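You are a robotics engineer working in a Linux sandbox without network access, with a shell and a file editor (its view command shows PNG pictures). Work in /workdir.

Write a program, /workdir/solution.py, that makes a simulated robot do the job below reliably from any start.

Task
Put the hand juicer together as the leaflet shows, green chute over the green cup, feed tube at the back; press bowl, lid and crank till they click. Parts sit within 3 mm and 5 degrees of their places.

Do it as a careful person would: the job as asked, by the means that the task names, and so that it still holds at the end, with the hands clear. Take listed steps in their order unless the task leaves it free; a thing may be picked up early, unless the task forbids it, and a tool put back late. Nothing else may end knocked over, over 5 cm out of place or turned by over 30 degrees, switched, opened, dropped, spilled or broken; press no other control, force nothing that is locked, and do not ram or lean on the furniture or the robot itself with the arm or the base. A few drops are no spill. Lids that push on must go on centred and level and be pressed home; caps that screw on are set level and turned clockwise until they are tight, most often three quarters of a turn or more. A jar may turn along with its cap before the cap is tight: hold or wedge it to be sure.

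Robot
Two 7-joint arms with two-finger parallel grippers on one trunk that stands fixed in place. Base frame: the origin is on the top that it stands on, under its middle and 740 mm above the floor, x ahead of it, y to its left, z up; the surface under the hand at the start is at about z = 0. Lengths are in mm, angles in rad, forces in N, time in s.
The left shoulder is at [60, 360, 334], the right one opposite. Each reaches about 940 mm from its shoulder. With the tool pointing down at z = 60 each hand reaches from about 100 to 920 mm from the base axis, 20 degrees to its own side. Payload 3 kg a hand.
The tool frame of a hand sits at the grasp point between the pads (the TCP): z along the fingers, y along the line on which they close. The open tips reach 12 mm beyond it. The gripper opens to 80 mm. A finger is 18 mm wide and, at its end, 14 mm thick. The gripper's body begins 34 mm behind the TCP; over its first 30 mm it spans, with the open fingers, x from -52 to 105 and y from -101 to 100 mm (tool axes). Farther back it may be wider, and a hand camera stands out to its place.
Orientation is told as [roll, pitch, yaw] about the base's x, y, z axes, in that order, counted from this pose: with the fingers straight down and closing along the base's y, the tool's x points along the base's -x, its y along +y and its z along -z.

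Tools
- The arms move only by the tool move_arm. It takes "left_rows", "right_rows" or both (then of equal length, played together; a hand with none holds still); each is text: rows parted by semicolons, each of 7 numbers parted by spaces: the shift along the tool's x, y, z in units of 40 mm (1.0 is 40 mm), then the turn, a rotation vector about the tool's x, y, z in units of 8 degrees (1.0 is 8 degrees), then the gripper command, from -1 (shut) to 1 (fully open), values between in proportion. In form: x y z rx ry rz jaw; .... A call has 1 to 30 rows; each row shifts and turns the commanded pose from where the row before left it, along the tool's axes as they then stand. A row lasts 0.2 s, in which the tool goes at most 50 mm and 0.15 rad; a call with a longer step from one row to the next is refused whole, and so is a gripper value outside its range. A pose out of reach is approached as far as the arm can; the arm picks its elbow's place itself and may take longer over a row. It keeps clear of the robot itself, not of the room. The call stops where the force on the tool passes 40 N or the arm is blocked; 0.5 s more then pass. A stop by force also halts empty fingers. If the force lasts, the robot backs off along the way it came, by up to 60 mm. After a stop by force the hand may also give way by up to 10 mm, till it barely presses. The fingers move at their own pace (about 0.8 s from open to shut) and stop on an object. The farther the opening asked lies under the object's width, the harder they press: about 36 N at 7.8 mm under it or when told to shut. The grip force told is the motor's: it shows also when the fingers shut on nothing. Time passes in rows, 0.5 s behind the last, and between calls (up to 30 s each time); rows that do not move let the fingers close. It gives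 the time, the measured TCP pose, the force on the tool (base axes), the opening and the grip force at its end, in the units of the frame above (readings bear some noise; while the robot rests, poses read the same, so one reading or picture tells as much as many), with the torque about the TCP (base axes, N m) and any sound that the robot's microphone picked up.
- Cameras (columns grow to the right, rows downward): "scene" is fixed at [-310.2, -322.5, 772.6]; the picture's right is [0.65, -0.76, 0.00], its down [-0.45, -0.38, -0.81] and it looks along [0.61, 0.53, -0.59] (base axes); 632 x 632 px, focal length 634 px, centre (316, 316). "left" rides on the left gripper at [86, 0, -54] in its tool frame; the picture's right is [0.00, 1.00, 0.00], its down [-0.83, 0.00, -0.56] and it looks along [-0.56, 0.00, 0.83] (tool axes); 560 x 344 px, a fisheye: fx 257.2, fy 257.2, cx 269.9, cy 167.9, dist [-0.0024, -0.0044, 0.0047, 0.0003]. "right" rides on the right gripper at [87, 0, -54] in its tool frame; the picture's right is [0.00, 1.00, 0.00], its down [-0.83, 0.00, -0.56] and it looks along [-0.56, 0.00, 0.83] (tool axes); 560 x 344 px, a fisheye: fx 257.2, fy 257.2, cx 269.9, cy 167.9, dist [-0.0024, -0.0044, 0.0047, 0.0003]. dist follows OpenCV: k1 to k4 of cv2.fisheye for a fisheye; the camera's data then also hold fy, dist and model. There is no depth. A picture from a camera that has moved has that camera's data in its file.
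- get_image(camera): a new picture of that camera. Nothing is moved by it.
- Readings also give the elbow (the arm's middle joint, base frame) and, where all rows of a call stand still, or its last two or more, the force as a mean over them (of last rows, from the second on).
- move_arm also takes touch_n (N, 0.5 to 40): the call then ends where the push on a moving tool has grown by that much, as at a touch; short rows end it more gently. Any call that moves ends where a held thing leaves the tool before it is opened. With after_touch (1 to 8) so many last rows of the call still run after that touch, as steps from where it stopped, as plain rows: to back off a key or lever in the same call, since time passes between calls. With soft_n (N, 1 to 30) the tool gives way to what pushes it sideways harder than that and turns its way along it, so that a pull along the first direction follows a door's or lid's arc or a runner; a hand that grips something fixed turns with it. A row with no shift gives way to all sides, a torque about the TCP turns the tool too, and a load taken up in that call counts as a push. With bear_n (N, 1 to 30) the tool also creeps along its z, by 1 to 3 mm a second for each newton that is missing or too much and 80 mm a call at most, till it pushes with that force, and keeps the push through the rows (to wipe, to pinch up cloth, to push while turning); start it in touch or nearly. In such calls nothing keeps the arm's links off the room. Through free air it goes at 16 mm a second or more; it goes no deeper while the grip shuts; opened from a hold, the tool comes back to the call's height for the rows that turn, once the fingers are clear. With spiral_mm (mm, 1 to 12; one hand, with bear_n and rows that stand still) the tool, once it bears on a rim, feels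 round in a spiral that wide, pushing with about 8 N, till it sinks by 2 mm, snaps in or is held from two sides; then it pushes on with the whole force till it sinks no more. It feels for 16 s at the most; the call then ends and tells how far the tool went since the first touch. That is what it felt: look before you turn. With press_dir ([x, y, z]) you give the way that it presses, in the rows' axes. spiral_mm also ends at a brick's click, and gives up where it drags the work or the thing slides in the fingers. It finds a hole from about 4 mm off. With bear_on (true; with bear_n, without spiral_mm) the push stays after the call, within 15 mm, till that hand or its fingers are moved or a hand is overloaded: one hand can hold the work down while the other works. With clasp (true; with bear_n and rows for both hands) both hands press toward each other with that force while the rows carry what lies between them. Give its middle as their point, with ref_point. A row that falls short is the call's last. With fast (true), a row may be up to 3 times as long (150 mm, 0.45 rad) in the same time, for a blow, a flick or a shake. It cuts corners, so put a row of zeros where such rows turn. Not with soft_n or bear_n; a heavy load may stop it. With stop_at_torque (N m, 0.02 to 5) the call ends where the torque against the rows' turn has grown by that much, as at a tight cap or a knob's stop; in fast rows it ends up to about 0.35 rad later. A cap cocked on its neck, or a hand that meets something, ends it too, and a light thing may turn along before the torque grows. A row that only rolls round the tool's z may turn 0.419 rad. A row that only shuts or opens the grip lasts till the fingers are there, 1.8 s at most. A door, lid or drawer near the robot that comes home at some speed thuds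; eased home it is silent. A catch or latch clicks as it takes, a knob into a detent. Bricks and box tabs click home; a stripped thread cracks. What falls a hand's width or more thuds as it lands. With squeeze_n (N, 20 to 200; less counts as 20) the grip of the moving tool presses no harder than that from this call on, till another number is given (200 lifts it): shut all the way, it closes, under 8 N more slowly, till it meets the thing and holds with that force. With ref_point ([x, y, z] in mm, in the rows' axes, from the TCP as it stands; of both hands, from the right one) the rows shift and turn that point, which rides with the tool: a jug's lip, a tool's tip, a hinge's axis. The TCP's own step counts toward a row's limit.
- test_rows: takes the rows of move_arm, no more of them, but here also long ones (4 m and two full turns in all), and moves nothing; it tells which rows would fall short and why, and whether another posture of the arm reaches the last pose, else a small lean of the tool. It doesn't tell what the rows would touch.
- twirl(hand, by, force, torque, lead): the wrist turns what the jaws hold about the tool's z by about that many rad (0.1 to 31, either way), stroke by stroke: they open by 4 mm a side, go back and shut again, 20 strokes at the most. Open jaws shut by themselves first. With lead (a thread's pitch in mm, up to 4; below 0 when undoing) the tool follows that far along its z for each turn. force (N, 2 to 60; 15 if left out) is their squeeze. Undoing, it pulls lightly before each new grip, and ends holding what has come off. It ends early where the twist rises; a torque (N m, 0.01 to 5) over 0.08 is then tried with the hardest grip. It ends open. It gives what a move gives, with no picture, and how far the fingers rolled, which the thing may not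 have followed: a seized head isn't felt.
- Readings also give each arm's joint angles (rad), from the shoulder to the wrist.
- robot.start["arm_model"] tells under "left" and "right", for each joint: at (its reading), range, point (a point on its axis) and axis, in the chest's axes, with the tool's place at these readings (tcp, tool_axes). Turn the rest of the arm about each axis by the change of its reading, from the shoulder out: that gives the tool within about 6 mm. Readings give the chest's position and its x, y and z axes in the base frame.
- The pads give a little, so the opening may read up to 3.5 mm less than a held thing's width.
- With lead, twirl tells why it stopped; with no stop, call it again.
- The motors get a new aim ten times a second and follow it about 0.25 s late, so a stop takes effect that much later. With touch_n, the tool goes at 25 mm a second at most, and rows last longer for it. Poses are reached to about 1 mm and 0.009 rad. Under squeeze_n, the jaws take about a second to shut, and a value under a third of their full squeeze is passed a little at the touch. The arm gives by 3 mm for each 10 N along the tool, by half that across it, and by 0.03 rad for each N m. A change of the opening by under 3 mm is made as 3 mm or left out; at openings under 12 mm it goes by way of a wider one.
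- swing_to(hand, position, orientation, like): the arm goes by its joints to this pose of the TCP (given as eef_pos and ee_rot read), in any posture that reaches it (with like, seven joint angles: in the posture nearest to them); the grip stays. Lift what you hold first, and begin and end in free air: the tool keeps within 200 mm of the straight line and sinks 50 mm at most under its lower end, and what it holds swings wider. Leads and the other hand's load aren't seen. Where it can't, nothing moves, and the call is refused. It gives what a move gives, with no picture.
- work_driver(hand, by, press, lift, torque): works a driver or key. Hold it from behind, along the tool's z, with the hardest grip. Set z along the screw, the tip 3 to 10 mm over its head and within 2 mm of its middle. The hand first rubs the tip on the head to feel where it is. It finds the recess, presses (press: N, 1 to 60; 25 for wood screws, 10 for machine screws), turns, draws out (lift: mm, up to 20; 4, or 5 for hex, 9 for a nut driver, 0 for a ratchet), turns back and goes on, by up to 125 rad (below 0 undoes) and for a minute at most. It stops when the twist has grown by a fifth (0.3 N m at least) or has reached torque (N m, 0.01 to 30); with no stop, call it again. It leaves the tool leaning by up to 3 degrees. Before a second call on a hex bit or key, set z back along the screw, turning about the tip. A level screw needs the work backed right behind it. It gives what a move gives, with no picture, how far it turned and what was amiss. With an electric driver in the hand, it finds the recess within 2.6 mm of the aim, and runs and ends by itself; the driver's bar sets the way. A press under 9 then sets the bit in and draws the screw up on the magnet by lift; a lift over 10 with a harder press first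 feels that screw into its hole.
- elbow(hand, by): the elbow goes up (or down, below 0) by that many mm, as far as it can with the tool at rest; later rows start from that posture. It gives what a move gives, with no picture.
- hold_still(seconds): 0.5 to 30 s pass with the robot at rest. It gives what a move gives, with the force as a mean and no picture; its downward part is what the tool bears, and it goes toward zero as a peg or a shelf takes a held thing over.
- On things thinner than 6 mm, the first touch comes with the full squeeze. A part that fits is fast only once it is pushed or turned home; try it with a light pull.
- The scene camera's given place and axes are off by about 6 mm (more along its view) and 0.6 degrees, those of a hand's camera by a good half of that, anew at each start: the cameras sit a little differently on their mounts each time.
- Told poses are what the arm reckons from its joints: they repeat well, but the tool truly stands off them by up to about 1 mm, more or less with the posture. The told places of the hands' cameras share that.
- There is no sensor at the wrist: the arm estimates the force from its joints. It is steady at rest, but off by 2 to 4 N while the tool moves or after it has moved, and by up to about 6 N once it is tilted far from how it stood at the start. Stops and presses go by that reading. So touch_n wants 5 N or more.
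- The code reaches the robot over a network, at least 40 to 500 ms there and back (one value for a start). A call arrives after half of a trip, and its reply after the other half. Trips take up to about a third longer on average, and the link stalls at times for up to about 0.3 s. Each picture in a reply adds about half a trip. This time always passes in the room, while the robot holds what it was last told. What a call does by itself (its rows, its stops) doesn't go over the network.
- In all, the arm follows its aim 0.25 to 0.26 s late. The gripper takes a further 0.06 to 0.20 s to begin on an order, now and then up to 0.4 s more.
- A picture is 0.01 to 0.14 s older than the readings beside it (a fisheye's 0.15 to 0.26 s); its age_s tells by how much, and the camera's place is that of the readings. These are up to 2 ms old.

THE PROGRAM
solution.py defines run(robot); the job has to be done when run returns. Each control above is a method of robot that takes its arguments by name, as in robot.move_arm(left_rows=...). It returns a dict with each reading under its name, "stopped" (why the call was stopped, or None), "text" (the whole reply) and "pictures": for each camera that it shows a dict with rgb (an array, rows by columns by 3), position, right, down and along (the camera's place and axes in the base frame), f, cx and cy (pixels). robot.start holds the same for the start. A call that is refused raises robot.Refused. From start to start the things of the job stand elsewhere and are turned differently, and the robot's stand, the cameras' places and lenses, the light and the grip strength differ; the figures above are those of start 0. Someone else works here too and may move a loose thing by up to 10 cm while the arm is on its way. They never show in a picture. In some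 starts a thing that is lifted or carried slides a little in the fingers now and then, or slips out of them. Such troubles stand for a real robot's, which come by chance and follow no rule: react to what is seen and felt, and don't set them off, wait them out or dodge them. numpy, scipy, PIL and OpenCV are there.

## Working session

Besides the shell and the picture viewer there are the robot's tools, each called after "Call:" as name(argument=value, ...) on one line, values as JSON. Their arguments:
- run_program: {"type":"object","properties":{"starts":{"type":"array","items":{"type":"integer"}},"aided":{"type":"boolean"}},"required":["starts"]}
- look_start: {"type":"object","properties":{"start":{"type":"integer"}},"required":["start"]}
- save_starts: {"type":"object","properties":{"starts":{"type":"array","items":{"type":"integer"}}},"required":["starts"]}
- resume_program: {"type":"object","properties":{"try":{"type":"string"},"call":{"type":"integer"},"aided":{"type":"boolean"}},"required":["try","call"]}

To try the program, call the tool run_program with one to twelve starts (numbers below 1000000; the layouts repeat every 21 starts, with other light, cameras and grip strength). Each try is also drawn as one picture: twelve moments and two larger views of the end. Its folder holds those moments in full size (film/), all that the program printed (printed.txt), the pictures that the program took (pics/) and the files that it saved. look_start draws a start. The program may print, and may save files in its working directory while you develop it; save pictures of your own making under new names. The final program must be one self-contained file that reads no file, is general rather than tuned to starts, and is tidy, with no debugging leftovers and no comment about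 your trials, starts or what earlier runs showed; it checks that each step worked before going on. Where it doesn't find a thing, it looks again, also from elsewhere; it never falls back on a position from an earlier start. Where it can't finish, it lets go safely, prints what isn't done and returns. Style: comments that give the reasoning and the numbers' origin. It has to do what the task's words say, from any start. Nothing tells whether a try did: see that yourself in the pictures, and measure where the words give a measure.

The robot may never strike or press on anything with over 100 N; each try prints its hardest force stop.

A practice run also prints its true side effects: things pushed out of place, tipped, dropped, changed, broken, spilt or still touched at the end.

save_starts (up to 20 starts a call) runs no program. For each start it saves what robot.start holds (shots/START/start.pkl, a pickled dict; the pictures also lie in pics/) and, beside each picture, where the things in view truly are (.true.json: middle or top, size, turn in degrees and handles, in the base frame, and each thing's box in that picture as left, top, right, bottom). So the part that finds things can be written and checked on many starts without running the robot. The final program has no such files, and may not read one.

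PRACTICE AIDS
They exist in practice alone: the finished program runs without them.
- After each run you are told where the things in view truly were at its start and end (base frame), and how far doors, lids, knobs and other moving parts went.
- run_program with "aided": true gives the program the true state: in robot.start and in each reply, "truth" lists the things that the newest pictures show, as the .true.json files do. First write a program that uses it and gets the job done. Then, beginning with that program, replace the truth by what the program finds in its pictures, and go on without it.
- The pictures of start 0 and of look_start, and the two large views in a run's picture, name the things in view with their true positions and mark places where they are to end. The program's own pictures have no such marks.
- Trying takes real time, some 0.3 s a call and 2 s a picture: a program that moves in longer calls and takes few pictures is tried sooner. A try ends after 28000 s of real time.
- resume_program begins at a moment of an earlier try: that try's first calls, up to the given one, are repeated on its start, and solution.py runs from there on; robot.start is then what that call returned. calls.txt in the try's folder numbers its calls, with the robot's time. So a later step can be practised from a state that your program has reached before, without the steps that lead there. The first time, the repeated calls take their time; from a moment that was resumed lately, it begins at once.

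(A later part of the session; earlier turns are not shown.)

View /workdir/tmp/m1.png

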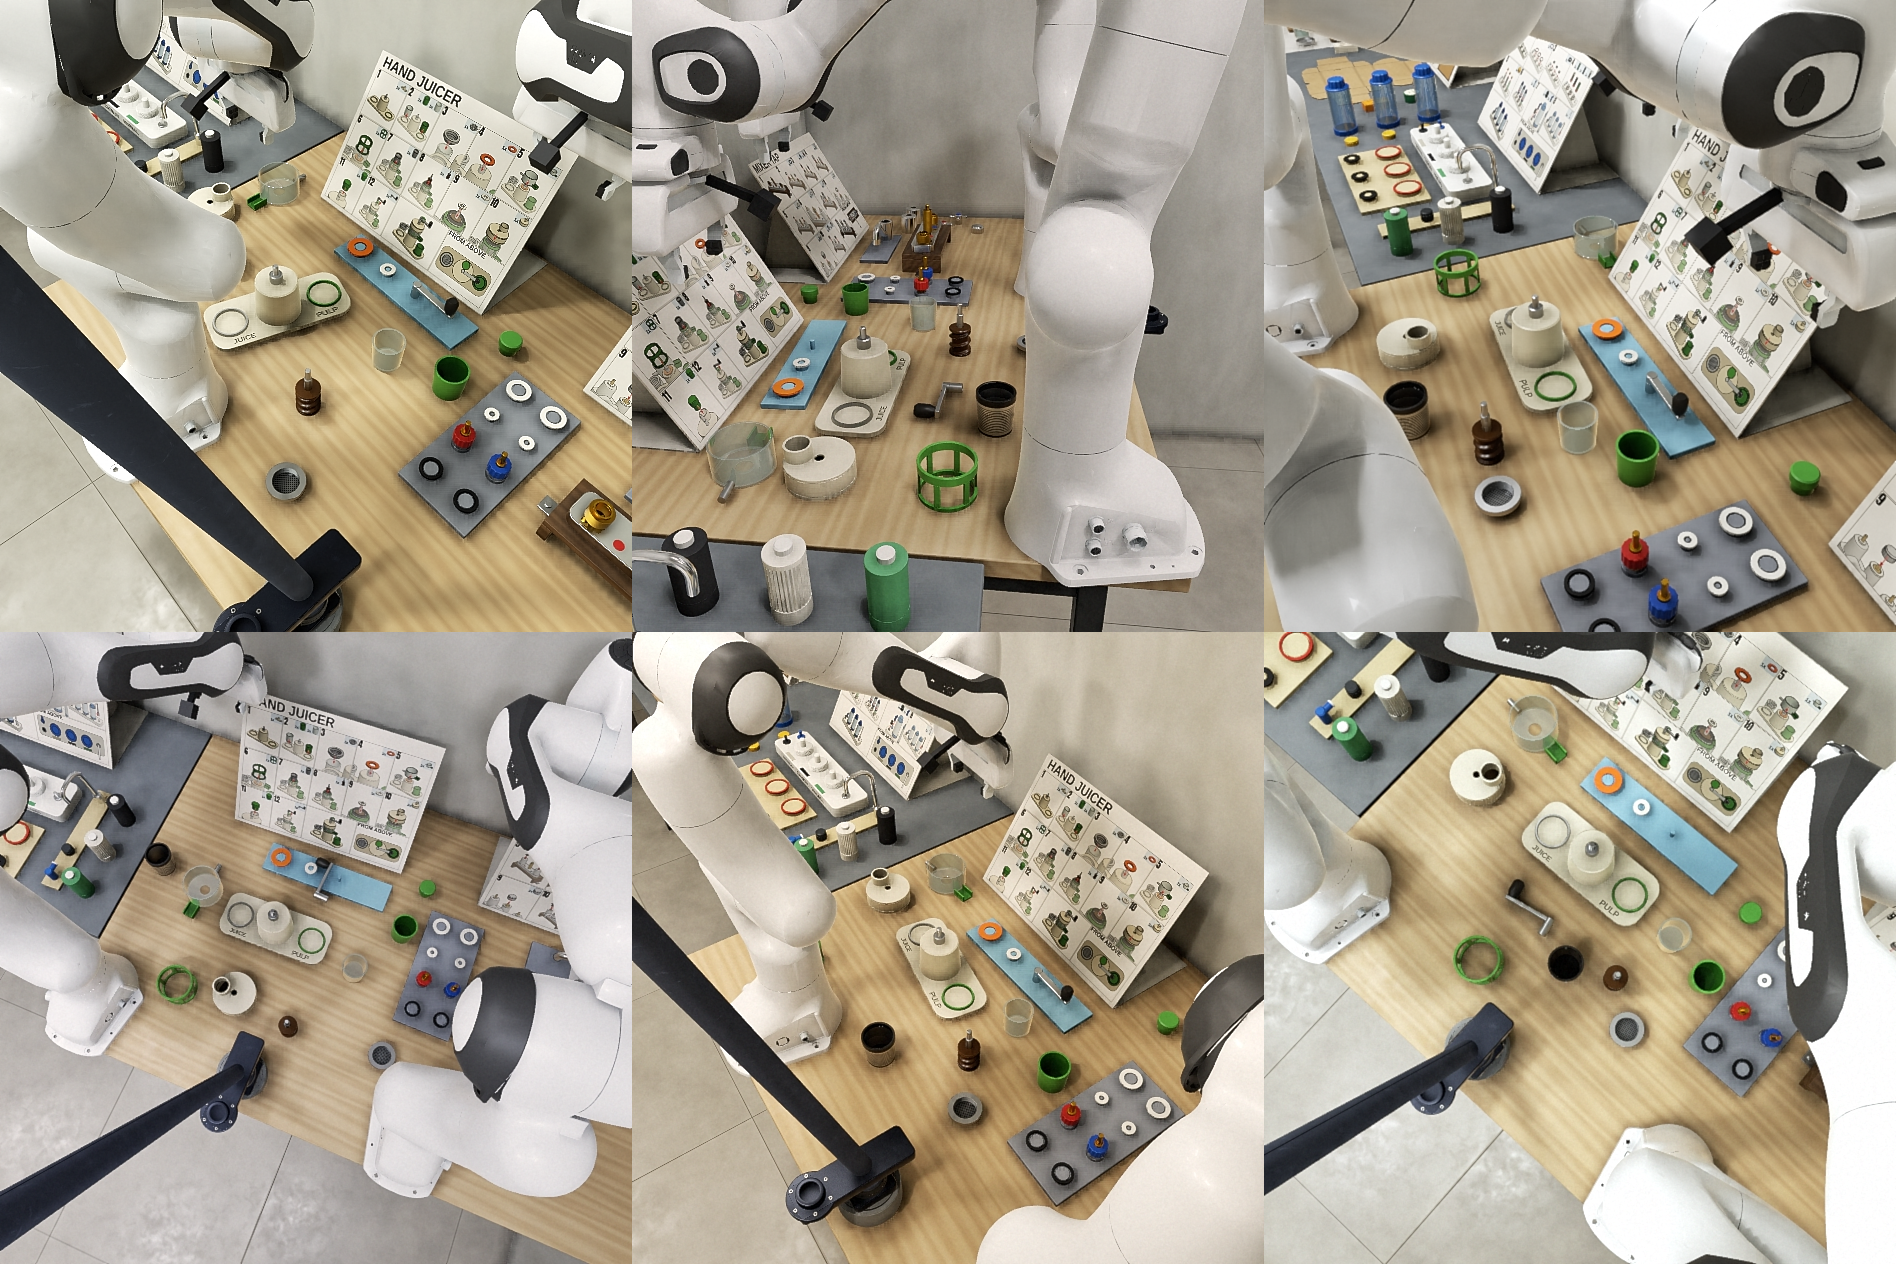

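View /workdir/tmp/m2.png

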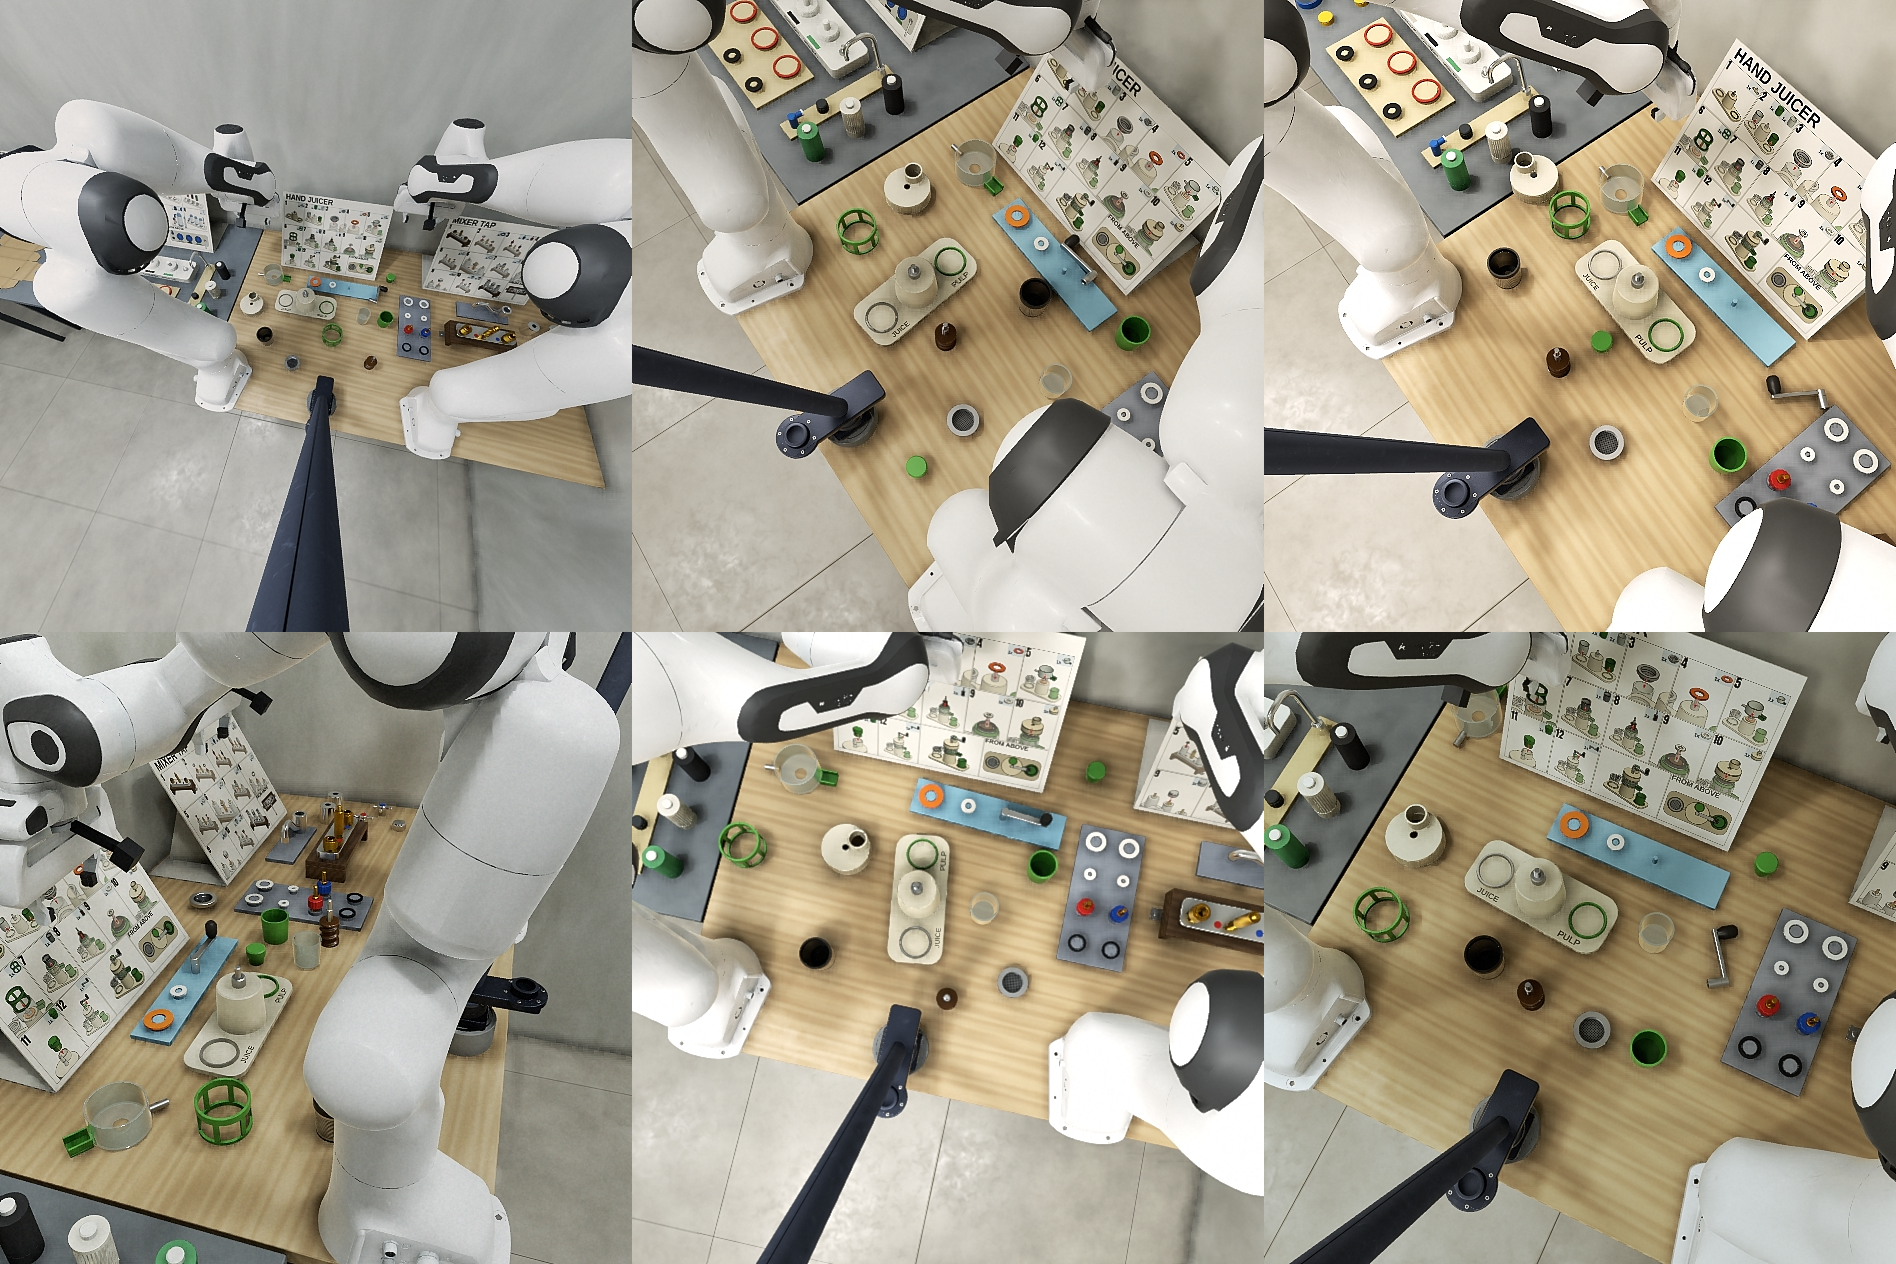

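```bash
cd /workdir && cat > tmp/tab2.py <<'E'
import json,pickle,collections
T=collections.defaultdict(dict)
for i in range(21):
    for c in ['scene','left','right']:
        for t in json.load(open(f'shots/{i}/pics/000_{c}.true.json'))['things']:
            T[t['name']][i]=t
names=['juicer stand','clear juice cup','green pulp cup','pip sieve','orange sealing ring','juicing bowl','green wiper cage','steel strainer','brown auger','white thrust washer','juicer lid','green pusher','crank']
print('   ',*[n[-12:].rjust(13) for n in names])
for i in range(21):
    print('%2d '%i,*[('%d,%d'%tuple(T[n][i]['centre'][:2])+(',%d'%T[n][i]['yaw'] if n in('juicer stand','juicing bowl','juicer lid','crank') else '') if i in T[n] else '-').rjust(13) for n in names])
for n in names: print(n,set((tuple(t['size']),t['tilt'],tuple(t['foot_top_z'])) for t in T[n].values()))
for i in range(0,23):
    s=pickle.load(open(f'shots/{i}/start.pkl','rb'))
    p=s['pictures']
    print(i,s['left_eef_pos'],s['left_ee_rot'][2],s['right_eef_pos'],s['right_ee_rot'][2],p['scene']['position'],p['scene']['f'],p['left']['f'],p['left']['cx'],p['left']['cy'],p['right']['f'],p['left']['rgb'].shape[:2], s['arm_model']['left']['point'][0])
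E
python3 tmp/tab2.py
```

```text
     juicer stand  ar juice cup  een pulp cup     pip sieve  sealing ring  juicing bowl  n wiper cage  eel strainer   brown auger  hrust washer    juicer lid  green pusher         crank
 0    348,175,-90        305,-2       560,-84       117,126       478,215   523,485,-97       215,345       148,245        205,27       478,140  375,440,-115       361,-93    431,99,-70
 1      273,116,5       297,-68      307,-177      118,-138        486,62   468,252,-90       234,330       346,284        391,-4       485,-13     56,169,71       194,-90      181,2,-2
 2     348,75,-90      265,-106      368,-202      361,-115        485,99   512,308,-71       128,213        145,82      285,-203        488,24    351,315,78      466,-208     237,82,89
 3     324,86,-81      380,-123      359,-201        159,45       462,101    479,325,87       220,339        96,144      258,-155        467,26   366,330,-87      547,-213  103,-88,-125
 4     340,56,-97      343,-124      371,-199      228,-190       480,144   461,291,-83        194,59       209,285             -        480,69    327,305,47      589,-262  200,-86,-161
 5     351,78,-89       361,-99      452,-195        168,39       491,167    509,394,80       199,304       225,150        253,54        483,92   348,327,-68       176,-52   470,-18,-97
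 6    287,402,-18       355,206       390,104        92,144       493,413  491,654,-179       184,605       284,551       203,225       490,338   349,690,-96        522,89   486,227,-92
 7     358,97,-91      302,-148      448,-205        94,-70       476,125   478,298,-90       204,321       150,175       222,-51        479,50   370,308,-90      557,-243    239,122,88
 8    363,117,-95       347,-70      393,-150      217,-123       478,115   575,367,-91       306,355        149,49       232,-43        478,40  185,212,-149      572,-257   478,-71,-90
 9     319,65,-89      292,-132      416,-202      143,-251       480,121   343,256,175       116,205       365,370       123,-49        481,46     146,85,-2      533,-219     465,12,-3
10   331,315,-100       372,123         354,0        197,33       458,327   477,514,-85       118,476       137,206       258,110       461,253     346,540,4       592,-29   464,141,-88
11     355,69,-89      347,-117      330,-201      182,-161       483,143   473,304,-98        106,95       194,-18       232,-92        484,68  337,314,-147      464,-188    229,95,102
12    369,132,-90      351,-101      353,-188       118,130       478,115   478,298,-90         249,5       191,248      170,-149        478,40   316,345,-92      561,-200   471,-156,-8
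13      236,132,6      330,-162      499,-175      160,-121       483,141   488,283,-86       210,292       397,-18        223,18        483,66   342,316,-63       49,-141     524,-2,96
14    349,104,-90      308,-110      286,-201       150,-65       476,134   469,291,-95       357,306       197,286        168,89        478,59     354,415,2        250,75  456,-194,148
15     347,74,-92      295,-121      377,-180      564,-255       470,123    429,321,51       292,275       146,240      273,-196        472,48      132,7,40       385,-95   473,-64,-89
16       282,30,8       282,-94      383,-184      161,-175        481,50   479,312,-89       308,378       133,186       104,-63       477,-25  344,186,-147      595,-252  470,-136,-93
17    347,112,-95       360,-80      189,-140       183,-53       478,115    605,359,-7       207,322       212,139        191,52        478,40   348,341,-78      544,-195   376,-189,34
18     336,68,-89      243,-129      356,-200      391,-118       478,115   464,247,-87       182,287       139,159       216,-37        478,40   342,283,115      456,-207   478,-43,-13
19    358,202,-90       382,-11      368,-202        214,17       470,133   478,298,-90       176,131       285,412      321,-133        472,58   219,296,-12       274,-61  157,-106,144
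20     298,135,-6       364,-85      345,-183      161,-146       490,143   478,298,-90       247,276         311,7       288,-87        486,68    367,275,74      548,-187    164,4,-171
juicer stand {((250.0, 104.0, 116.0), 0, (0.0, 116.0))}
clear juice cup {((54.0, 53.0, 52.0), 0, (0.0, 52.0))}
green pulp cup {((54.0, 53.0, 52.0), 0, (0.0, 52.0))}
pip sieve {((57.0, 56.0, 18.0), 0, (0.0, 18.0))}
orange sealing ring {((48.0, 46.0, 4.0), 0, (18.0, 22.0))}
juicing bowl {((144.0, 84.0, 46.0), 0, (0.0, 46.0))}
green wiper cage {((76.0, 74.0, 52.0), 0, (0.0, 52.0))}
steel strainer {((58.0, 57.0, 62.0), 0, (0.0, 62.0))}
brown auger {((39.0, 39.0, 95.0), 0, (0.0, 95.0))}
white thrust washer {((28.0, 28.0, 4.0), 0, (18.0, 23.0))}
juicer lid {((92.0, 92.0, 52.0), 0, (0.0, 52.0))}
green pusher {((36.0, 36.0, 32.0), 0, (0.0, 32.0))}
crank {((95.0, 22.0, 63.0), 90, (-3.0, 22.0)), ((95.0, 22.0, 63.0), 11, (-16.0, 65.0)), ((95.0, 22.0, 63.0), 99, (-1.0, 32.0)), ((95.0, 22.0, 63.0), 97, (2.0, 32.0)), ((95.0, 22.0, 63.0), 4, (4.0, 74.0)), ((95.0, 22.0, 63.0), 113, (-17.0, 45.0)), ((95.0, 22.0, 63.0), 90, (3.0, 33.0))}
0 [510.0, 436.5, 331.6] -0.002 [571.8, 2.8, 271.7] 0.0 [-310.2 -322.5  772.6] 633.7 257.2 269.9 167.9 257.2 (344, 560) [60.0, 360.0, 0.0]
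1 [528.1, 388.4, 328.5] 0.0 [660.2, -121.0, 320.4] 0.0 [-134.1 -339.3  891.1] 582.3 257.2 269.9 167.9 257.2 (344, 560) [60.0, 360.0, 0.0]
2 [578.5, 208.9, 261.9] 0.0 [544.4, -229.0, 300.4] 0.0 [ 114.3   92.8 1078.5] 600.7 257.2 269.9 167.9 257.2 (344, 560) [60.0, 360.0, 0.0]
3 [573.9, 208.6, 318.3] 0.0 [617.0, -195.6, 261.9] 0.0 [ -54.3  -39.7 1079.8] 673.7 257.2 269.9 167.9 257.2 (344, 560) [60.0, 360.0, 0.0]
4 [645.6, 171.0, 267.0] -0.002 [597.2, -299.5, 283.9] 0.0 [123.6 788.2 687.9] 573.9 257.2 269.9 167.9 257.2 (344, 560) [60.0, 360.0, 0.0]
5 [586.2, 358.6, 351.6] 0.0 [634.7, -111.7, 297.7] 0.0 [ 121.7 -631.4  632.6] 785.0 257.2 269.9 167.9 257.2 (344, 560) [60.0, 360.0, 0.0]
6 [368.9, 561.4, 264.8] 0.0 [550.4, 102.4, 344.0] 0.0 [-136.  -190.3  849.3] 646.5 257.2 269.9 167.9 257.2 (344, 560) [60.0, 360.0, 0.0]
7 [507.5, 268.4, 285.3] 0.0 [555.1, -141.2, 335.0] 0.0 [128.5 943.6 539.8] 636.8 257.2 269.9 167.9 257.2 (344, 560) [60.0, 360.0, 0.0]
8 [590.5, 172.6, 324.2] 0.009 [466.0, -282.5, 359.9] 0.0 [  77.6 -697.2  728.1] 738.5 257.2 269.9 167.9 257.2 (344, 560) [60.0, 360.0, 0.0]
9 [616.8, 291.2, 302.3] 0.002 [594.5, -317.8, 355.2] 0.002 [  -2.  -157.1 1103.6] 512.7 257.2 269.9 167.9 257.2 (344, 560) [60.0, 360.0, 0.0]
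10 [495.1, 454.4, 297.0] 0.0 [694.4, -359.9, 296.8] 0.0 [-111.7 -417.1 1038.2] 689.8 257.2 269.9 167.9 257.2 (344, 560) [60.0, 360.0, 0.0]
11 [529.3, 169.0, 277.9] 0.0 [504.3, -204.6, 337.9] 0.0 [ 121.3 -108.2 1019.6] 615.3 257.2 269.9 167.9 257.2 (344, 560) [60.0, 360.0, 0.0]
12 [534.4, 346.8, 264.2] 0.004 [601.7, -216.6, 300.3] 0.0 [-96.6  12.3 886.9] 240.5 257.2 269.9 167.9 257.2 (344, 560) [60.0, 360.0, 0.0]
13 [555.2, 195.8, 338.0] 0.002 [588.6, -253.7, 352.8] 0.002 [  29.7 -264.9 1097.5] 623.4 257.2 269.9 167.9 257.2 (344, 560) [60.0, 360.0, 0.0]
14 [482.1, 286.1, 283.0] 0.002 [558.7, -175.6, 344.0] -0.001 [  18.6 -191.9 1048.3] 627.3 257.2 269.9 167.9 257.2 (344, 560) [60.0, 360.0, 0.0]
15 [485.7, 242.2, 316.3] 0.0 [493.0, -219.6, 367.3] 0.0 [  1.2 829.6 723.2] 658.0 257.2 269.9 167.9 257.2 (344, 560) [60.0, 360.0, 0.0]
16 [548.1, 112.2, 291.0] -0.003 [544.3, -387.0, 317.8] 0.0 [  50.9  -77.5 1127.8] 601.8 257.2 269.9 167.9 257.2 (344, 560) [60.0, 360.0, 0.0]
17 [521.6, 241.3, 283.4] 0.0 [616.8, -291.2, 319.9] -0.002 [  30.  -121.2 1061.1] 692.0 257.2 269.9 167.9 257.2 (344, 560) [60.0, 360.0, 0.0]
18 [643.9, 232.1, 286.7] 0.0 [694.7, -360.0, 286.7] 0.0 [  25.8  -92.3 1140.5] 747.8 257.2 269.9 167.9 257.2 (344, 560) [60.0, 360.0, 0.0]
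19 [432.6, 453.0, 370.0] 0.0 [484.2, 27.6, 341.0] 0.0 [-231.8 -318.9  766.6] 679.6 257.2 269.9 167.9 257.2 (344, 560) [60.0, 360.0, 0.0]
20 [510.8, 151.6, 366.0] 0.002 [535.1, -259.2, 288.7] 0.002 [ 113.8 -652.6  732.9] 820.6 257.2 269.9 167.9 257.2 (344, 560) [60.0, 360.0, 0.0]
21 [352.7, 420.5, 283.5] 0.002 [520.0, 11.7, 327.8] 0.0 [-265.4 -296.3  833.6] 637.7 257.2 269.9 167.9 257.2 (344, 560) [60.0, 360.0, 0.0]
22 [452.2, 329.7, 318.3] 0.001 [589.9, -120.4, 266.8] 0.0 [ 90.9 739.7 757.9] 819.5 257.2 269.9 167.9 257.2 (344, 560) [60.0, 360.0, 0.0]
```

```bash
cd /workdir && cat > devlib.py <<'E'
import numpy as np, pickle, time
from scipy.spatial.transform import Rotation as Rot
R0=np.diag([-1.,1.,-1.])
def rot(rpy): return Rot.from_euler('xyz',rpy).as_matrix()@R0
def rpy(R): return Rot.from_matrix(R@R0).as_euler('xyz')
def down(yaw,pitch=0,roll=0): return rot([roll,pitch,yaw])
CAMP=np.array([86,0,-54.]); CAMA=np.array([-0.56,0,0.83]); CAMA/=np.linalg.norm(CAMA)
class Bot:
    def __init__(s,robot):
        s.r=robot; s.last=robot.start; s.jaw={'left':1,'right':1}; s.pics=[]
        for h in s.jaw:
            if robot.start[h+'_grasp_force']>5: s.jaw[h]=-1
    def pose(s,h): return np.array(s.last[h+'_eef_pos']),rot(s.last[h+'_ee_rot'])
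    def rows(s,h,way,step=45,ang=0.14,jaw=None):
        p,R=s.pose(h); out=[]
        j=s.jaw[h] if jaw is None else jaw
        for q,Q in way:
            q=np.array(q,float); Q=R if Q is None else Q
            rv=Rot.from_matrix(R.T@Q).as_rotvec()
            n=int(max(1,np.ceil(np.linalg.norm(q-p)/step),np.ceil(np.linalg.norm(rv)/ang)))
            d=(q-p)/n; dR=Rot.from_rotvec(rv/n).as_matrix()
            for k in range(n):
                out.append(' '.join('%.5f'%v for v in [*(R.T@d/40),*(rv/n/np.radians(8)),j]))
                R=R@dR
            p=q
        return out
    def call(s,h,rows,**kw):
        for i in range(0,len(rows),30):
            s.last=s.r.move_arm(**{h+'_rows':';'.join(rows[i:i+30])},**kw)
            if s.last['stopped']: print('STOP',s.last['stopped']); break
        return s.last
    def go(s,h,p,R=None,step=45,ang=0.14,**kw): return s.call(h,s.rows(h,[(p,R)],step,ang),**kw)
    def grip(s,h,w,n=1,**kw):
        s.jaw[h]=w/40-1
        return s.call(h,['0 0 0 0 0 0 %.4f'%s.jaw[h]]*n,**kw)
    def snap(s,cam,tag=''):
        r=s.r.get_image(camera=cam)
        p=dict(r['pictures'][cam]); p['cam']=cam; p['tag']=tag
        for k in('left','right'):
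            p[k+'_pos']=s.last[k+'_eef_pos']; p[k+'_rot']=s.last[k+'_ee_rot']; p[k+'_w']=s.last[k+'_width']
        p['truth']=r.get('truth')
        s.pics.append(p); return r
    def view(s,h,P,d,yaw,pitch=0):
        R=down(yaw,pitch); p=np.array(P)-R@(CAMP+CAMA*d)
        return p,R
    def save(s,n='pics.pkl'): pickle.dump(s.pics,open(n,'wb'))
    def show(s,h,tag=''):
        L=s.last
        print(tag,'t',L['clock'],'p',L[h+'_eef_pos'],'r',L[h+'_ee_rot'],'F',L[h+'_ft_force'],'M',L[h+'_moment'],'w',L[h+'_width'],'g',L[h+'_grasp_force'],'stop',L['stopped'])
E
cat > solution.py <<'E'
import sys,os
sys.path.insert(0,'/workdir')
from devlib import *
def run(robot):
    print(os.getcwd(), [a for a in dir(robot) if not a.startswith('_')])
    b=Bot(robot)
    print(robot.start.get('truth'))
    t=time.time()
    r=b.go('right',[400,-250,330],down(0))
    print(time.time()-t, r.keys(), r['text'], r['pictures'].keys())
    print(robot.test_rows(left_rows='1 0 0 0 0 0 1; 20 0 0 0 0 0 1'))
    # leaflet
    b.go('left',[450,200,330],down(0))
    for z,x in((200,655),(85,592)):
        for y in (190,57,-76):
            p,R=b.view('left',[x,y,z],190,0,-0.4)
            b.go('left',p,R); b.show('left'); print(p)
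            t=time.time(); r=b.snap('left','leaf'); print(time.time()-t)
    print(r['text'],r.keys())
    b.go('left',[400,100,300],down(0))
    for n,P in [('stand',[351,78,70]),('bowl',[509,394,25]),('lid',[348,327,25]),('cage',[199,304,25]),('strainer',[225,150,30])]:
        for yaw,pitch,d in((0,0.55,230 if n=='stand' else 190),(-0.9,0,250),(0.3,-0.25,260)):
            p,R=b.view('left',P,d,yaw,pitch)
            p[2]=max(p[2],150)
            b.go('left',p,R); b.show('left',n); print(p)
            b.snap('left',n)
    b.save()
E
```

```text
(no output)
```

Call:
run_program(starts=[5], aided=true)

```text
start 5: the program ran to its end; ended at 55 s after 46 calls; force stops 0; side effects: none; picture: runs/003_start5/film.png
truly, at the start (base frame, mm): juicer stand middle [351.0, 78.0, 58.0], turned -89.0 degrees; clear juice cup middle [361.0, -99.0, 26.0], turned -80.0 degrees; green pulp cup middle [452.0, -195.0, 26.0], turned -135.0 degrees; pip sieve middle [168.0, 39.0, 9.0], turned -98.0 degrees; orange sealing ring middle [491.0, 167.0, 20.0], turned -97.0 degrees; green wiper cage middle [199.0, 304.0, 26.0], turned 136.0 degrees; steel strainer middle [225.0, 150.0, 31.0], turned 167.0 degrees; brown auger middle [253.0, 54.0, 48.0], turned 156.0 degrees; white thrust washer middle [483.0, 92.0, 20.0], turned -97.0 degrees; green pusher middle [176.0, -52.0, 16.0], turned -105.0 degrees; juicing bowl middle [509.0, 394.0, 23.0], turned 80.0 degrees; juicer lid middle [348.0, 327.0, 26.0], turned -68.0 degrees; crank middle [470.0, -18.0, 39.0], turned -97.0 degrees; leaflet middle [647.0, 57.0, 133.0], turned -89.0 degrees; large white ring middle [458.0, -278.0, 20.0], turned -90.0 degrees; blue draining board middle [478.0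, 53.0, 14.0], turned -97.0 degrees
truly, at the end (base frame, mm): juicer stand middle [351.0, 78.0, 58.0], turned -89.0 degrees; clear juice cup middle [361.0, -99.0, 26.0], turned -80.0 degrees; green pulp cup middle [452.0, -195.0, 26.0], turned -135.0 degrees; pip sieve middle [168.0, 39.0, 9.0], turned -98.0 degrees; orange sealing ring middle [491.0, 167.0, 20.0], turned -97.0 degrees; green wiper cage middle [199.0, 304.0, 26.0], turned 136.0 degrees; steel strainer middle [225.0, 150.0, 31.0], turned 167.0 degrees; brown auger middle [253.0, 54.0, 48.0], turned 156.0 degrees; white thrust washer middle [483.0, 92.0, 20.0], turned -97.0 degrees; green pusher middle [176.0, -52.0, 16.0], turned -105.0 degrees; juicing bowl middle [509.0, 394.0, 23.0], turned 80.0 degrees; juicer lid middle [348.0, 327.0, 26.0], turned -68.0 degrees; crank middle [470.0, -18.0, 39.0], turned -97.0 degrees; red valve middle [325.0, -278.0, 41.0], turned -90.0 degrees; small white ring middle [393.0, -278.0, 20.0], turned -90.0 degrees; large white ring middle [458.0, -278.0, 20.0], turned -90.0 degrees
1.9 p [386.7, 78.0, 208.8] r [0.002, 0.548, 0.003] F [-1.0, 0.9, -0.8] M [0.03, 0.12, 0.17] w 80.1 g 0.1 stop None
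[386.08033886  78.         208.79457226]
stand t 24.5 p [317.1, 120.1, 222.9] r [-0.002, -0.003, -0.908] F [-0.4, 0.6, -2.1] M [0.01, 0.01, -0.02] w 80.1 g 0.0 stop None
[317.54163992 120.16282741 223.24111032]
stand t 27.4 p [258.4, 49.3, 211.4] r [0.003, -0.253, 0.313] F [-0.8, -0.6, 1.0] M [0.13, 0.13, 0.03] w 80.1 g 0.2 stop None
[257.82171745  49.17657953 211.80882204]
bowl t 30.7 p [548.1, 392.2, 148.5] r [-0.003, 0.551, -0.005] F [-1.5, -0.9, -0.3] M [-0.02, 0.15, 0.09] w 80.1 g 0.0 stop None
[545.82149706 394.         150.        ]
bowl t 33.3 p [475.3, 435.8, 179.2] r [0.002, 0.0, -0.904] F [-0.5, 0.1, -1.0] M [0.02, 0.01, -0.01] w 80.1 g 0.0 stop None
[475.54163992 436.16282741 178.24111032]
bowl t 36.2 p [415.5, 365.2, 166.6] r [-0.002, -0.246, 0.304] F [-1.3, 1.1, -0.2] M [-0.12, 0.18, -0.07] w 80.1 g 0.1 stop None
[415.82171745 365.17657953 166.80882204]
lid t 38.6 p [385.0, 327.1, 150.2] r [0.004, 0.55, 0.002] F [-0.4, 0.8, -0.4] M [0.03, 0.22, 0.18] w 80.1 g 0.1 stop None
[384.82149706 327.         150.        ]
lid t 41.6 p [319.1, 366.3, 176.3] r [-0.012, 0.032, -0.846] F [-1.3, 0.1, -1.3] M [0.15, -0.01, -0.06] w 80.1 g 0.0 stop None
[314.54163992 369.16282741 178.24111032]
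lid t 42.8 p [319.1, 366.2, 176.3] r [-0.014, 0.031, -0.847] F [-1.3, 0.6, -1.3] M [0.09, 0.05, -0.03] w 80.1 g 0.1 stop None
[254.82171745 298.17657953 166.80882204]
cage t 45.5 p [236.0, 303.8, 150.5] r [0.002, 0.551, 0.005] F [0.3, 0.5, 1.2] M [-0.01, 0.17, 0.05] w 80.1 g 0.0 stop None
[235.82149706 304.         150.        ]
cage t 47.2 p [219.7, 313.9, 156.2] r [-0.049, 0.431, -0.225] F [-0.7, 0.4, 0.2] M [0.12, 0.08, -0.04] w 80.1 g 0.1 stop None
[165.54163992 346.16282741 178.24111032]
cage t 48.5 p [219.7, 313.8, 156.2] r [-0.049, 0.432, -0.223] F [-0.6, -0.3, 0.9] M [0.07, 0.06, -0.14] w 80.1 g 0.1 stop None
[105.82171745 275.17657953 166.80882204]
strainer t 50.3 p [261.9, 149.9, 150.1] r [0.002, 0.55, 0.0] F [-1.1, 2.0, -1.2] M [-0.22, 0.1, 0.14] w 80.1 g 0.0 stop None
[261.82149706 150.         150.        ]
strainer t 52.9 p [205.6, 182.9, 177.8] r [-0.037, 0.096, -0.737] F [-0.9, 0.5, -1.0] M [-0.01, 0.1, -0.1] w 80.1 g 0.0 stop None
[191.54163992 192.16282741 183.24111032]
strainer t 54.2 p [204.8, 180.9, 177.6] r [-0.037, 0.098, -0.712] F [-1.1, -0.7, -1.1] M [0.14, 0.07, 0.0] w 80.1 g 0.1 stop None
[131.82171745 121.17657953 171.80882204]
```

```bash
cd /workdir && ls -R runs | head -100 | tr '\n' ' '; cut -c1-1200 runs/003_start5/printed.txt | grep -v "^\[{'name" | head -70; head -5 runs/003_start5/calls.txt | cut -c1-300
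```

```text
runs: 003_start5  runs/003_start5: calls.txt film film.png pics pics.pkl printed.txt solution.py  runs/003_start5/film: 00_0s.png 01_6s.png 02_13s.png 03_13s.png 04_20s.png 05_27s.png 06_33s.png 07_39s.png 08_45s.png 09_45s.png 10_50s.png 11_55s.png  runs/003_start5/pics: 000_left.json 000_left.png 000_right.json 000_right.png 000_scene.json 000_scene.png 006_left.json 006_left.png 008_left.json 008_left.png 010_left.json 010_left.png 013_left.json 013_left.png 015_left.json 015_left.png 017_left.json 017_left.png 021_left.json 021_left.png 023_left.json 023_left.png 026_left.json 026_left.png 028_left.json 028_left.png 031_left.json 031_left.png 033_left.json 033_left.png 036_left.json 036_left.png 038_left.json 038_left.png 040_left.json 040_left.png 043_left.json 043_left.png 045_left.json 045_left.png 047_left.json 047_left.png 049_left.json 049_left.png 052_left.json 052_left.png 054_left.json 054_left.png /workdir/runs/003_start5 ['Refused', 'start']
0.9794166088104248 dict_keys(['stopped', 'text', 'clock', 'left_eef_pos', 'left_ee_rot', 'left_ft_force', 'left_moment', 'left_width', 'left_grasp_force', 'left_joint angles', 'left_elbow', 'right_eef_pos', 'right_ee_rot', 'right_ft_force', 'right_moment', 'right_width', 'right_grasp_force', 'right_joint angles', 'right_elbow', "right joints allow a turn about the tool's z of", 'chest position', 'chest axes', 'truth', 'pictures']) clock: 2.2
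left_eef_pos: [586.2, 358.4, 351.6]
left_ee_rot: [0.002, -0.002, 0.0]
left_ft_force: [-0.3, -1.9, -1.2]
left_moment: [0.16, 0.09, 0.08]
left_width: 80.1
left_grasp_force: 0.2
left_joint angles: [0.016, -0.079, -0.012, 2.11, -0.003, 1.108, 0.003]
left_elbow: [116.9, 360.0, 656.0]
right_eef_pos: [400.5, -250.4, 329.7]
right_ee_rot: [0.002, -0.002, 0.0]
right_ft_force: [1.7, 0.0, -1.7]
right_moment: [0.13, 0.23, -0.08]
right_width: 80.1
right_grasp_force: 0.0
right_joint angles: [0.3, -0.595, 0.009, 2.649, 0.007, 1.084, 0.304]
right_elbow: [-43.9, -392.0, 642.1]
right joints allow a turn about the tool's z of: [2.443, -4.887]
chest position: [-0.2, -0.0, 333.9]
chest axes: [[1.0, -0.0002, 0.0], [0.0002, 1.0, 0.0], [0.0, 0.0, 1.0]] dict_keys([])
{'stopped': None, 'text': "left hand would fall short: row 2 (row 2: the arm would meet the robot's body; short by 423.0 mm and 0.0 rad; another posture of the arm reaches the last pose)", 'left hand would fall short': "row 2 (row 2: the arm would meet the robot's body; short by 423.0 mm and 0.0 rad; another posture of the arm reaches the last pose)", 'truth': [{'name': 'juicer stand', 'centre': [351.0, 78.0, 58.0], 'size': [250.0, 104.0, 116.0], 'yaw': -89.0, 'tilt': 0, 'foot_top_z': [0.0, 116.0]}, {'name': 'clear juice cup', 'centre': [361.0, -99.0, 26.0], 'size': [54.0, 53.0, 52.0], 'yaw': -80.0, 'tilt': 0, 'foot_top_z': [0.0, 52.0]}, {'name': 'green pulp cup', 'centre': [452.0, -195.0, 26.0], 'size': [54.0, 53.0, 52.0], 'yaw': -135.0, 'tilt': 0, 'foot_top_z': [0.0, 52.0]}, {'name': 'pip sieve', 'centre': [168.0, 39.0, 9.0], 'size': [57.0, 56.0, 18.0], 'yaw': -98.0, 'tilt': 0, 'foot_top_z': [0.0, 18.0]}, {'name': 'orange sealing ring', 'centre': [491.0, 167.0, 20.0], 'size': [48.0, 46.0, 4.0], 'yaw': -97.0, 'tilt': 0, 'foot_top_z':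 [18.0, 22.0]}, {'name': 'green wiper cage', 'centre': [199.0, 304.0, 26.0], 'size': [76.0, 74.0, 52.0], 'yaw': 136.0, 'tilt': 0, 'foot_top_z': [0.0, 
 t 5.8 p [596.5, 189.7, 286.9] r [-0.003, -0.391, 0.002] F [-1.4, -0.4, -0.5] M [-0.15, 0.12, 0.0] w 80.1 g 0.2 stop None
[596.02656598 190.         287.4403622 ]
1.1348481178283691
 t 8.2 p [595.1, 58.9, 286.9] r [0.0, -0.405, -0.003] F [-1.6, 1.0, -2.3] M [-0.09, -0.01, -0.11] w 80.1 g 0.1 stop None
[596.02656598  57.         287.4403622 ]
0.6702442169189453
 t 10.0 p [596.3, -76.7, 287.9] r [0.004, -0.4, -0.002] F [-1.3, -0.6, -1.5] M [0.12, -0.02, 0.03] w 80.1 g 0.1 stop None
[596.02656598 -76.         287.4403622 ]
0.670741081237793
 t 13.2 p [533.5, 188.2, 171.2] r [0.002, -0.401, -0.002] F [-1.5, 1.4, 0.3] M [-0.13, 0.15, -0.1] w 80.1 g 0.1 stop None
[533.02656598 190.         172.4403622 ]
0.8447432518005371
 t 15.8 p [533.2, 58.8, 173.5] r [-0.007, -0.401, 0.007] F [-0.1, 0.6, -1.0] M [-0.13, 0.13, 0.0] w 80.1 g 0.1 stop None
[533.02656598  57.         172.4403622 ]
0.6310737133026123
 t 17.4 p [532.8, -76.2, 172.4] r [0.007, -0.397, -0.002] F [-1.8, 0.3, -1.6] M [-0.03, 0.09, -0.2] w 80.1 g 0.1 stop None
[533.02656598 -76.         172.4403622 ]
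0.6989848613739014
taken dict_keys(['stopped', 'text', 'taken', 'truth', 'pictures'])
stand t 21.9 p [386.7, 78.0, 208.8] r [0.002, 0.548, 0.003] F [-1.0, 0.9, -0.8] M [0.03, 0.12, 0.17] w 80.1 g 0.1 stop None
[386.08033886  78.         208.79457226]
stand t 24.5 p [317.1, 120.1, 222.9] r [-0.002, -0.003, -0.908] F [-0.4, 0.6, -2.1] M [0.01, 0.01, -0.02] w 80.1 g 0.0 stop None
[317.54163992 120.16282741 223.24111032]
stand t 27.4 p [258.4, 49.3, 211.4] r [0.003, -0.253, 0.313] F [-0.8, -0.6, 1.0] M [0.13, 0.13, 0.03] w 80.1 g 0.2 stop None
[257.82171745  49.17657953 211.80882204]
bowl t 30.7 p [548.1, 392.2, 148.5] r [-0.003, 0.551, -0.005] F [-1.5, -0.9, -0.3] M [-0.02, 0.15, 0.09] w 80.1 g 0.0 stop None
[545.82149706 394.         150.        ]
bowl t 33.3 p [475.3, 435.8, 179.2] r [0.002, 0.0, -0.904] F [-0.5, 0.1, -1.0] M [0.02, 0.01, -0.01] w 80.1 g 0.0 stop None
[475.54163992 436.16282741 178.24111032]
bowl t 36.2 p [415.5, 365.2, 166.6] r [-0.002, -0.246, 0.304] F [-1.3, 1.1, -0.2] M [-0.12, 0.18, -0.07] w 80.1 g 0.1 stop None
[415.82171745 365.17657953 166.80882204]
lid t 38.6 p [385.0, 327.1, 150.2] r [0.004, 0.55, 0.002] F [-0.4, 0.8, -0.4] M [0.03, 0.22, 0.18] w 80.1 g 0.1 stop None
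[384.82149706 327.         150.        ]
lid t 41.6 p [319.1, 366.3, 176.3] r [-0.012, 0.032, -0.846] F [-1.3, 0.1, -1.3] M [0.15, -0.01, -0.06] w 80.1 g 0.0 stop None
[314.54163992 369.16282741 178.24111032]
lid t 42.8 p [319.1, 366.2, 176.3] r [-0.014, 0.031, -0.847] F [-1.3, 0.6, -1.3] M [0.09, 0.05, -0.03] w 80.1 g 0.1 stop None
[254.82171745 298.17657953 166.80882204]
cage t 45.5 p [236.0, 303.8, 150.5] r [0.002, 0.551, 0.005] F [0.3, 0.5, 1.2] M [-0.01, 0.17, 0.05] w 80.1 g 0.0 stop None
[235.82149706 304.         150.        ]
cage t 47.2 p [219.7, 313.9, 156.2] r [-0.049, 0.431, -0.225] F [-0.7, 0.4, 0.2] M [0.12, 0.08, -0.04] w 80.1 g 0.1 stop None
[165.54163992 346.16282741 178.24111032]
cage t 48.5 p [219.7, 313.8, 156.2] r [-0.049, 0.432, -0.223] F [-0.6, -0.3, 0.9] M [0.07, 0.06, -0.14] w 80.1 g 0.1 stop None
[105.82171745 275.17657953 166.80882204]
strainer t 50.3 p [261.9, 149.9, 150.1] r [0.002, 0.55, 0.0] F [-1.1, 2.0, -1.2] M [-0.22, 0.1, 0.14] w 80.1 g 0.0 stop None
[261.82149706 150.         150.        ]
strainer t 52.9 p [205.6, 182.9, 177.8] r [-0.037, 0.096, -0.737] F [-0.9, 0.5, -1.0] M [-0.01, 0.1, -0.1] w 80.1 g 0.0 stop None
[191.54163992 192.16282741 183.24111032]
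strainer t 54.2 p [204.8, 180.9, 177.6] r [-0.037, 0.098, -0.712] F [-1.1, -0.7, -1.1] M [0.14, 0.07, 0.0] w 80.1 g 0.1 stop None
1 2.2 s move_arm
2 2.4 s test_rows
3 4.3 s move_arm
4 5.8 s move_arm
5 6.0 s get_image
```

```bash
cd /workdir && cat > mont.py <<'E'
import sys,pickle,numpy as np,cv2
def mont(ims,cols,fn,scale=1,rot=False,labels=None):
    ims=[np.ascontiguousarray(i[::-1,::-1]) if rot else i for i in ims]
    ims=[cv2.resize(i,None,fx=scale,fy=scale,interpolation=cv2.INTER_CUBIC) for i in ims]
    H=max(i.shape[0] for i in ims);W=max(i.shape[1] for i in ims)
    rows=(len(ims)+cols-1)//cols
    out=np.zeros((H*rows,W*cols,3),np.uint8)
    for k,i in enumerate(ims):
        if i.ndim==2: i=np.dstack([i]*3)
        i=i.copy()
        if labels: cv2.putText(i,str(labels[k]),(4,14),0,0.5,(255,255,0),1,cv2.LINE_AA)
        out[k//cols*H:k//cols*H+i.shape[0],k%cols*W:k%cols*W+i.shape[1]]=i
    cv2.imwrite(fn,out[...,::-1])
E
python3 -c "
from mont import *
P=pickle.load(open('runs/003_start5/pics.pkl','rb'))
mont([p['rgb'][60:344,120:440] for p in P[:6]],3,'tmp/a.png',2,True)
mont([p['rgb'] for p in P[6:]],3,'tmp/b.png',1,True)
"
```

```text
(no output)
```

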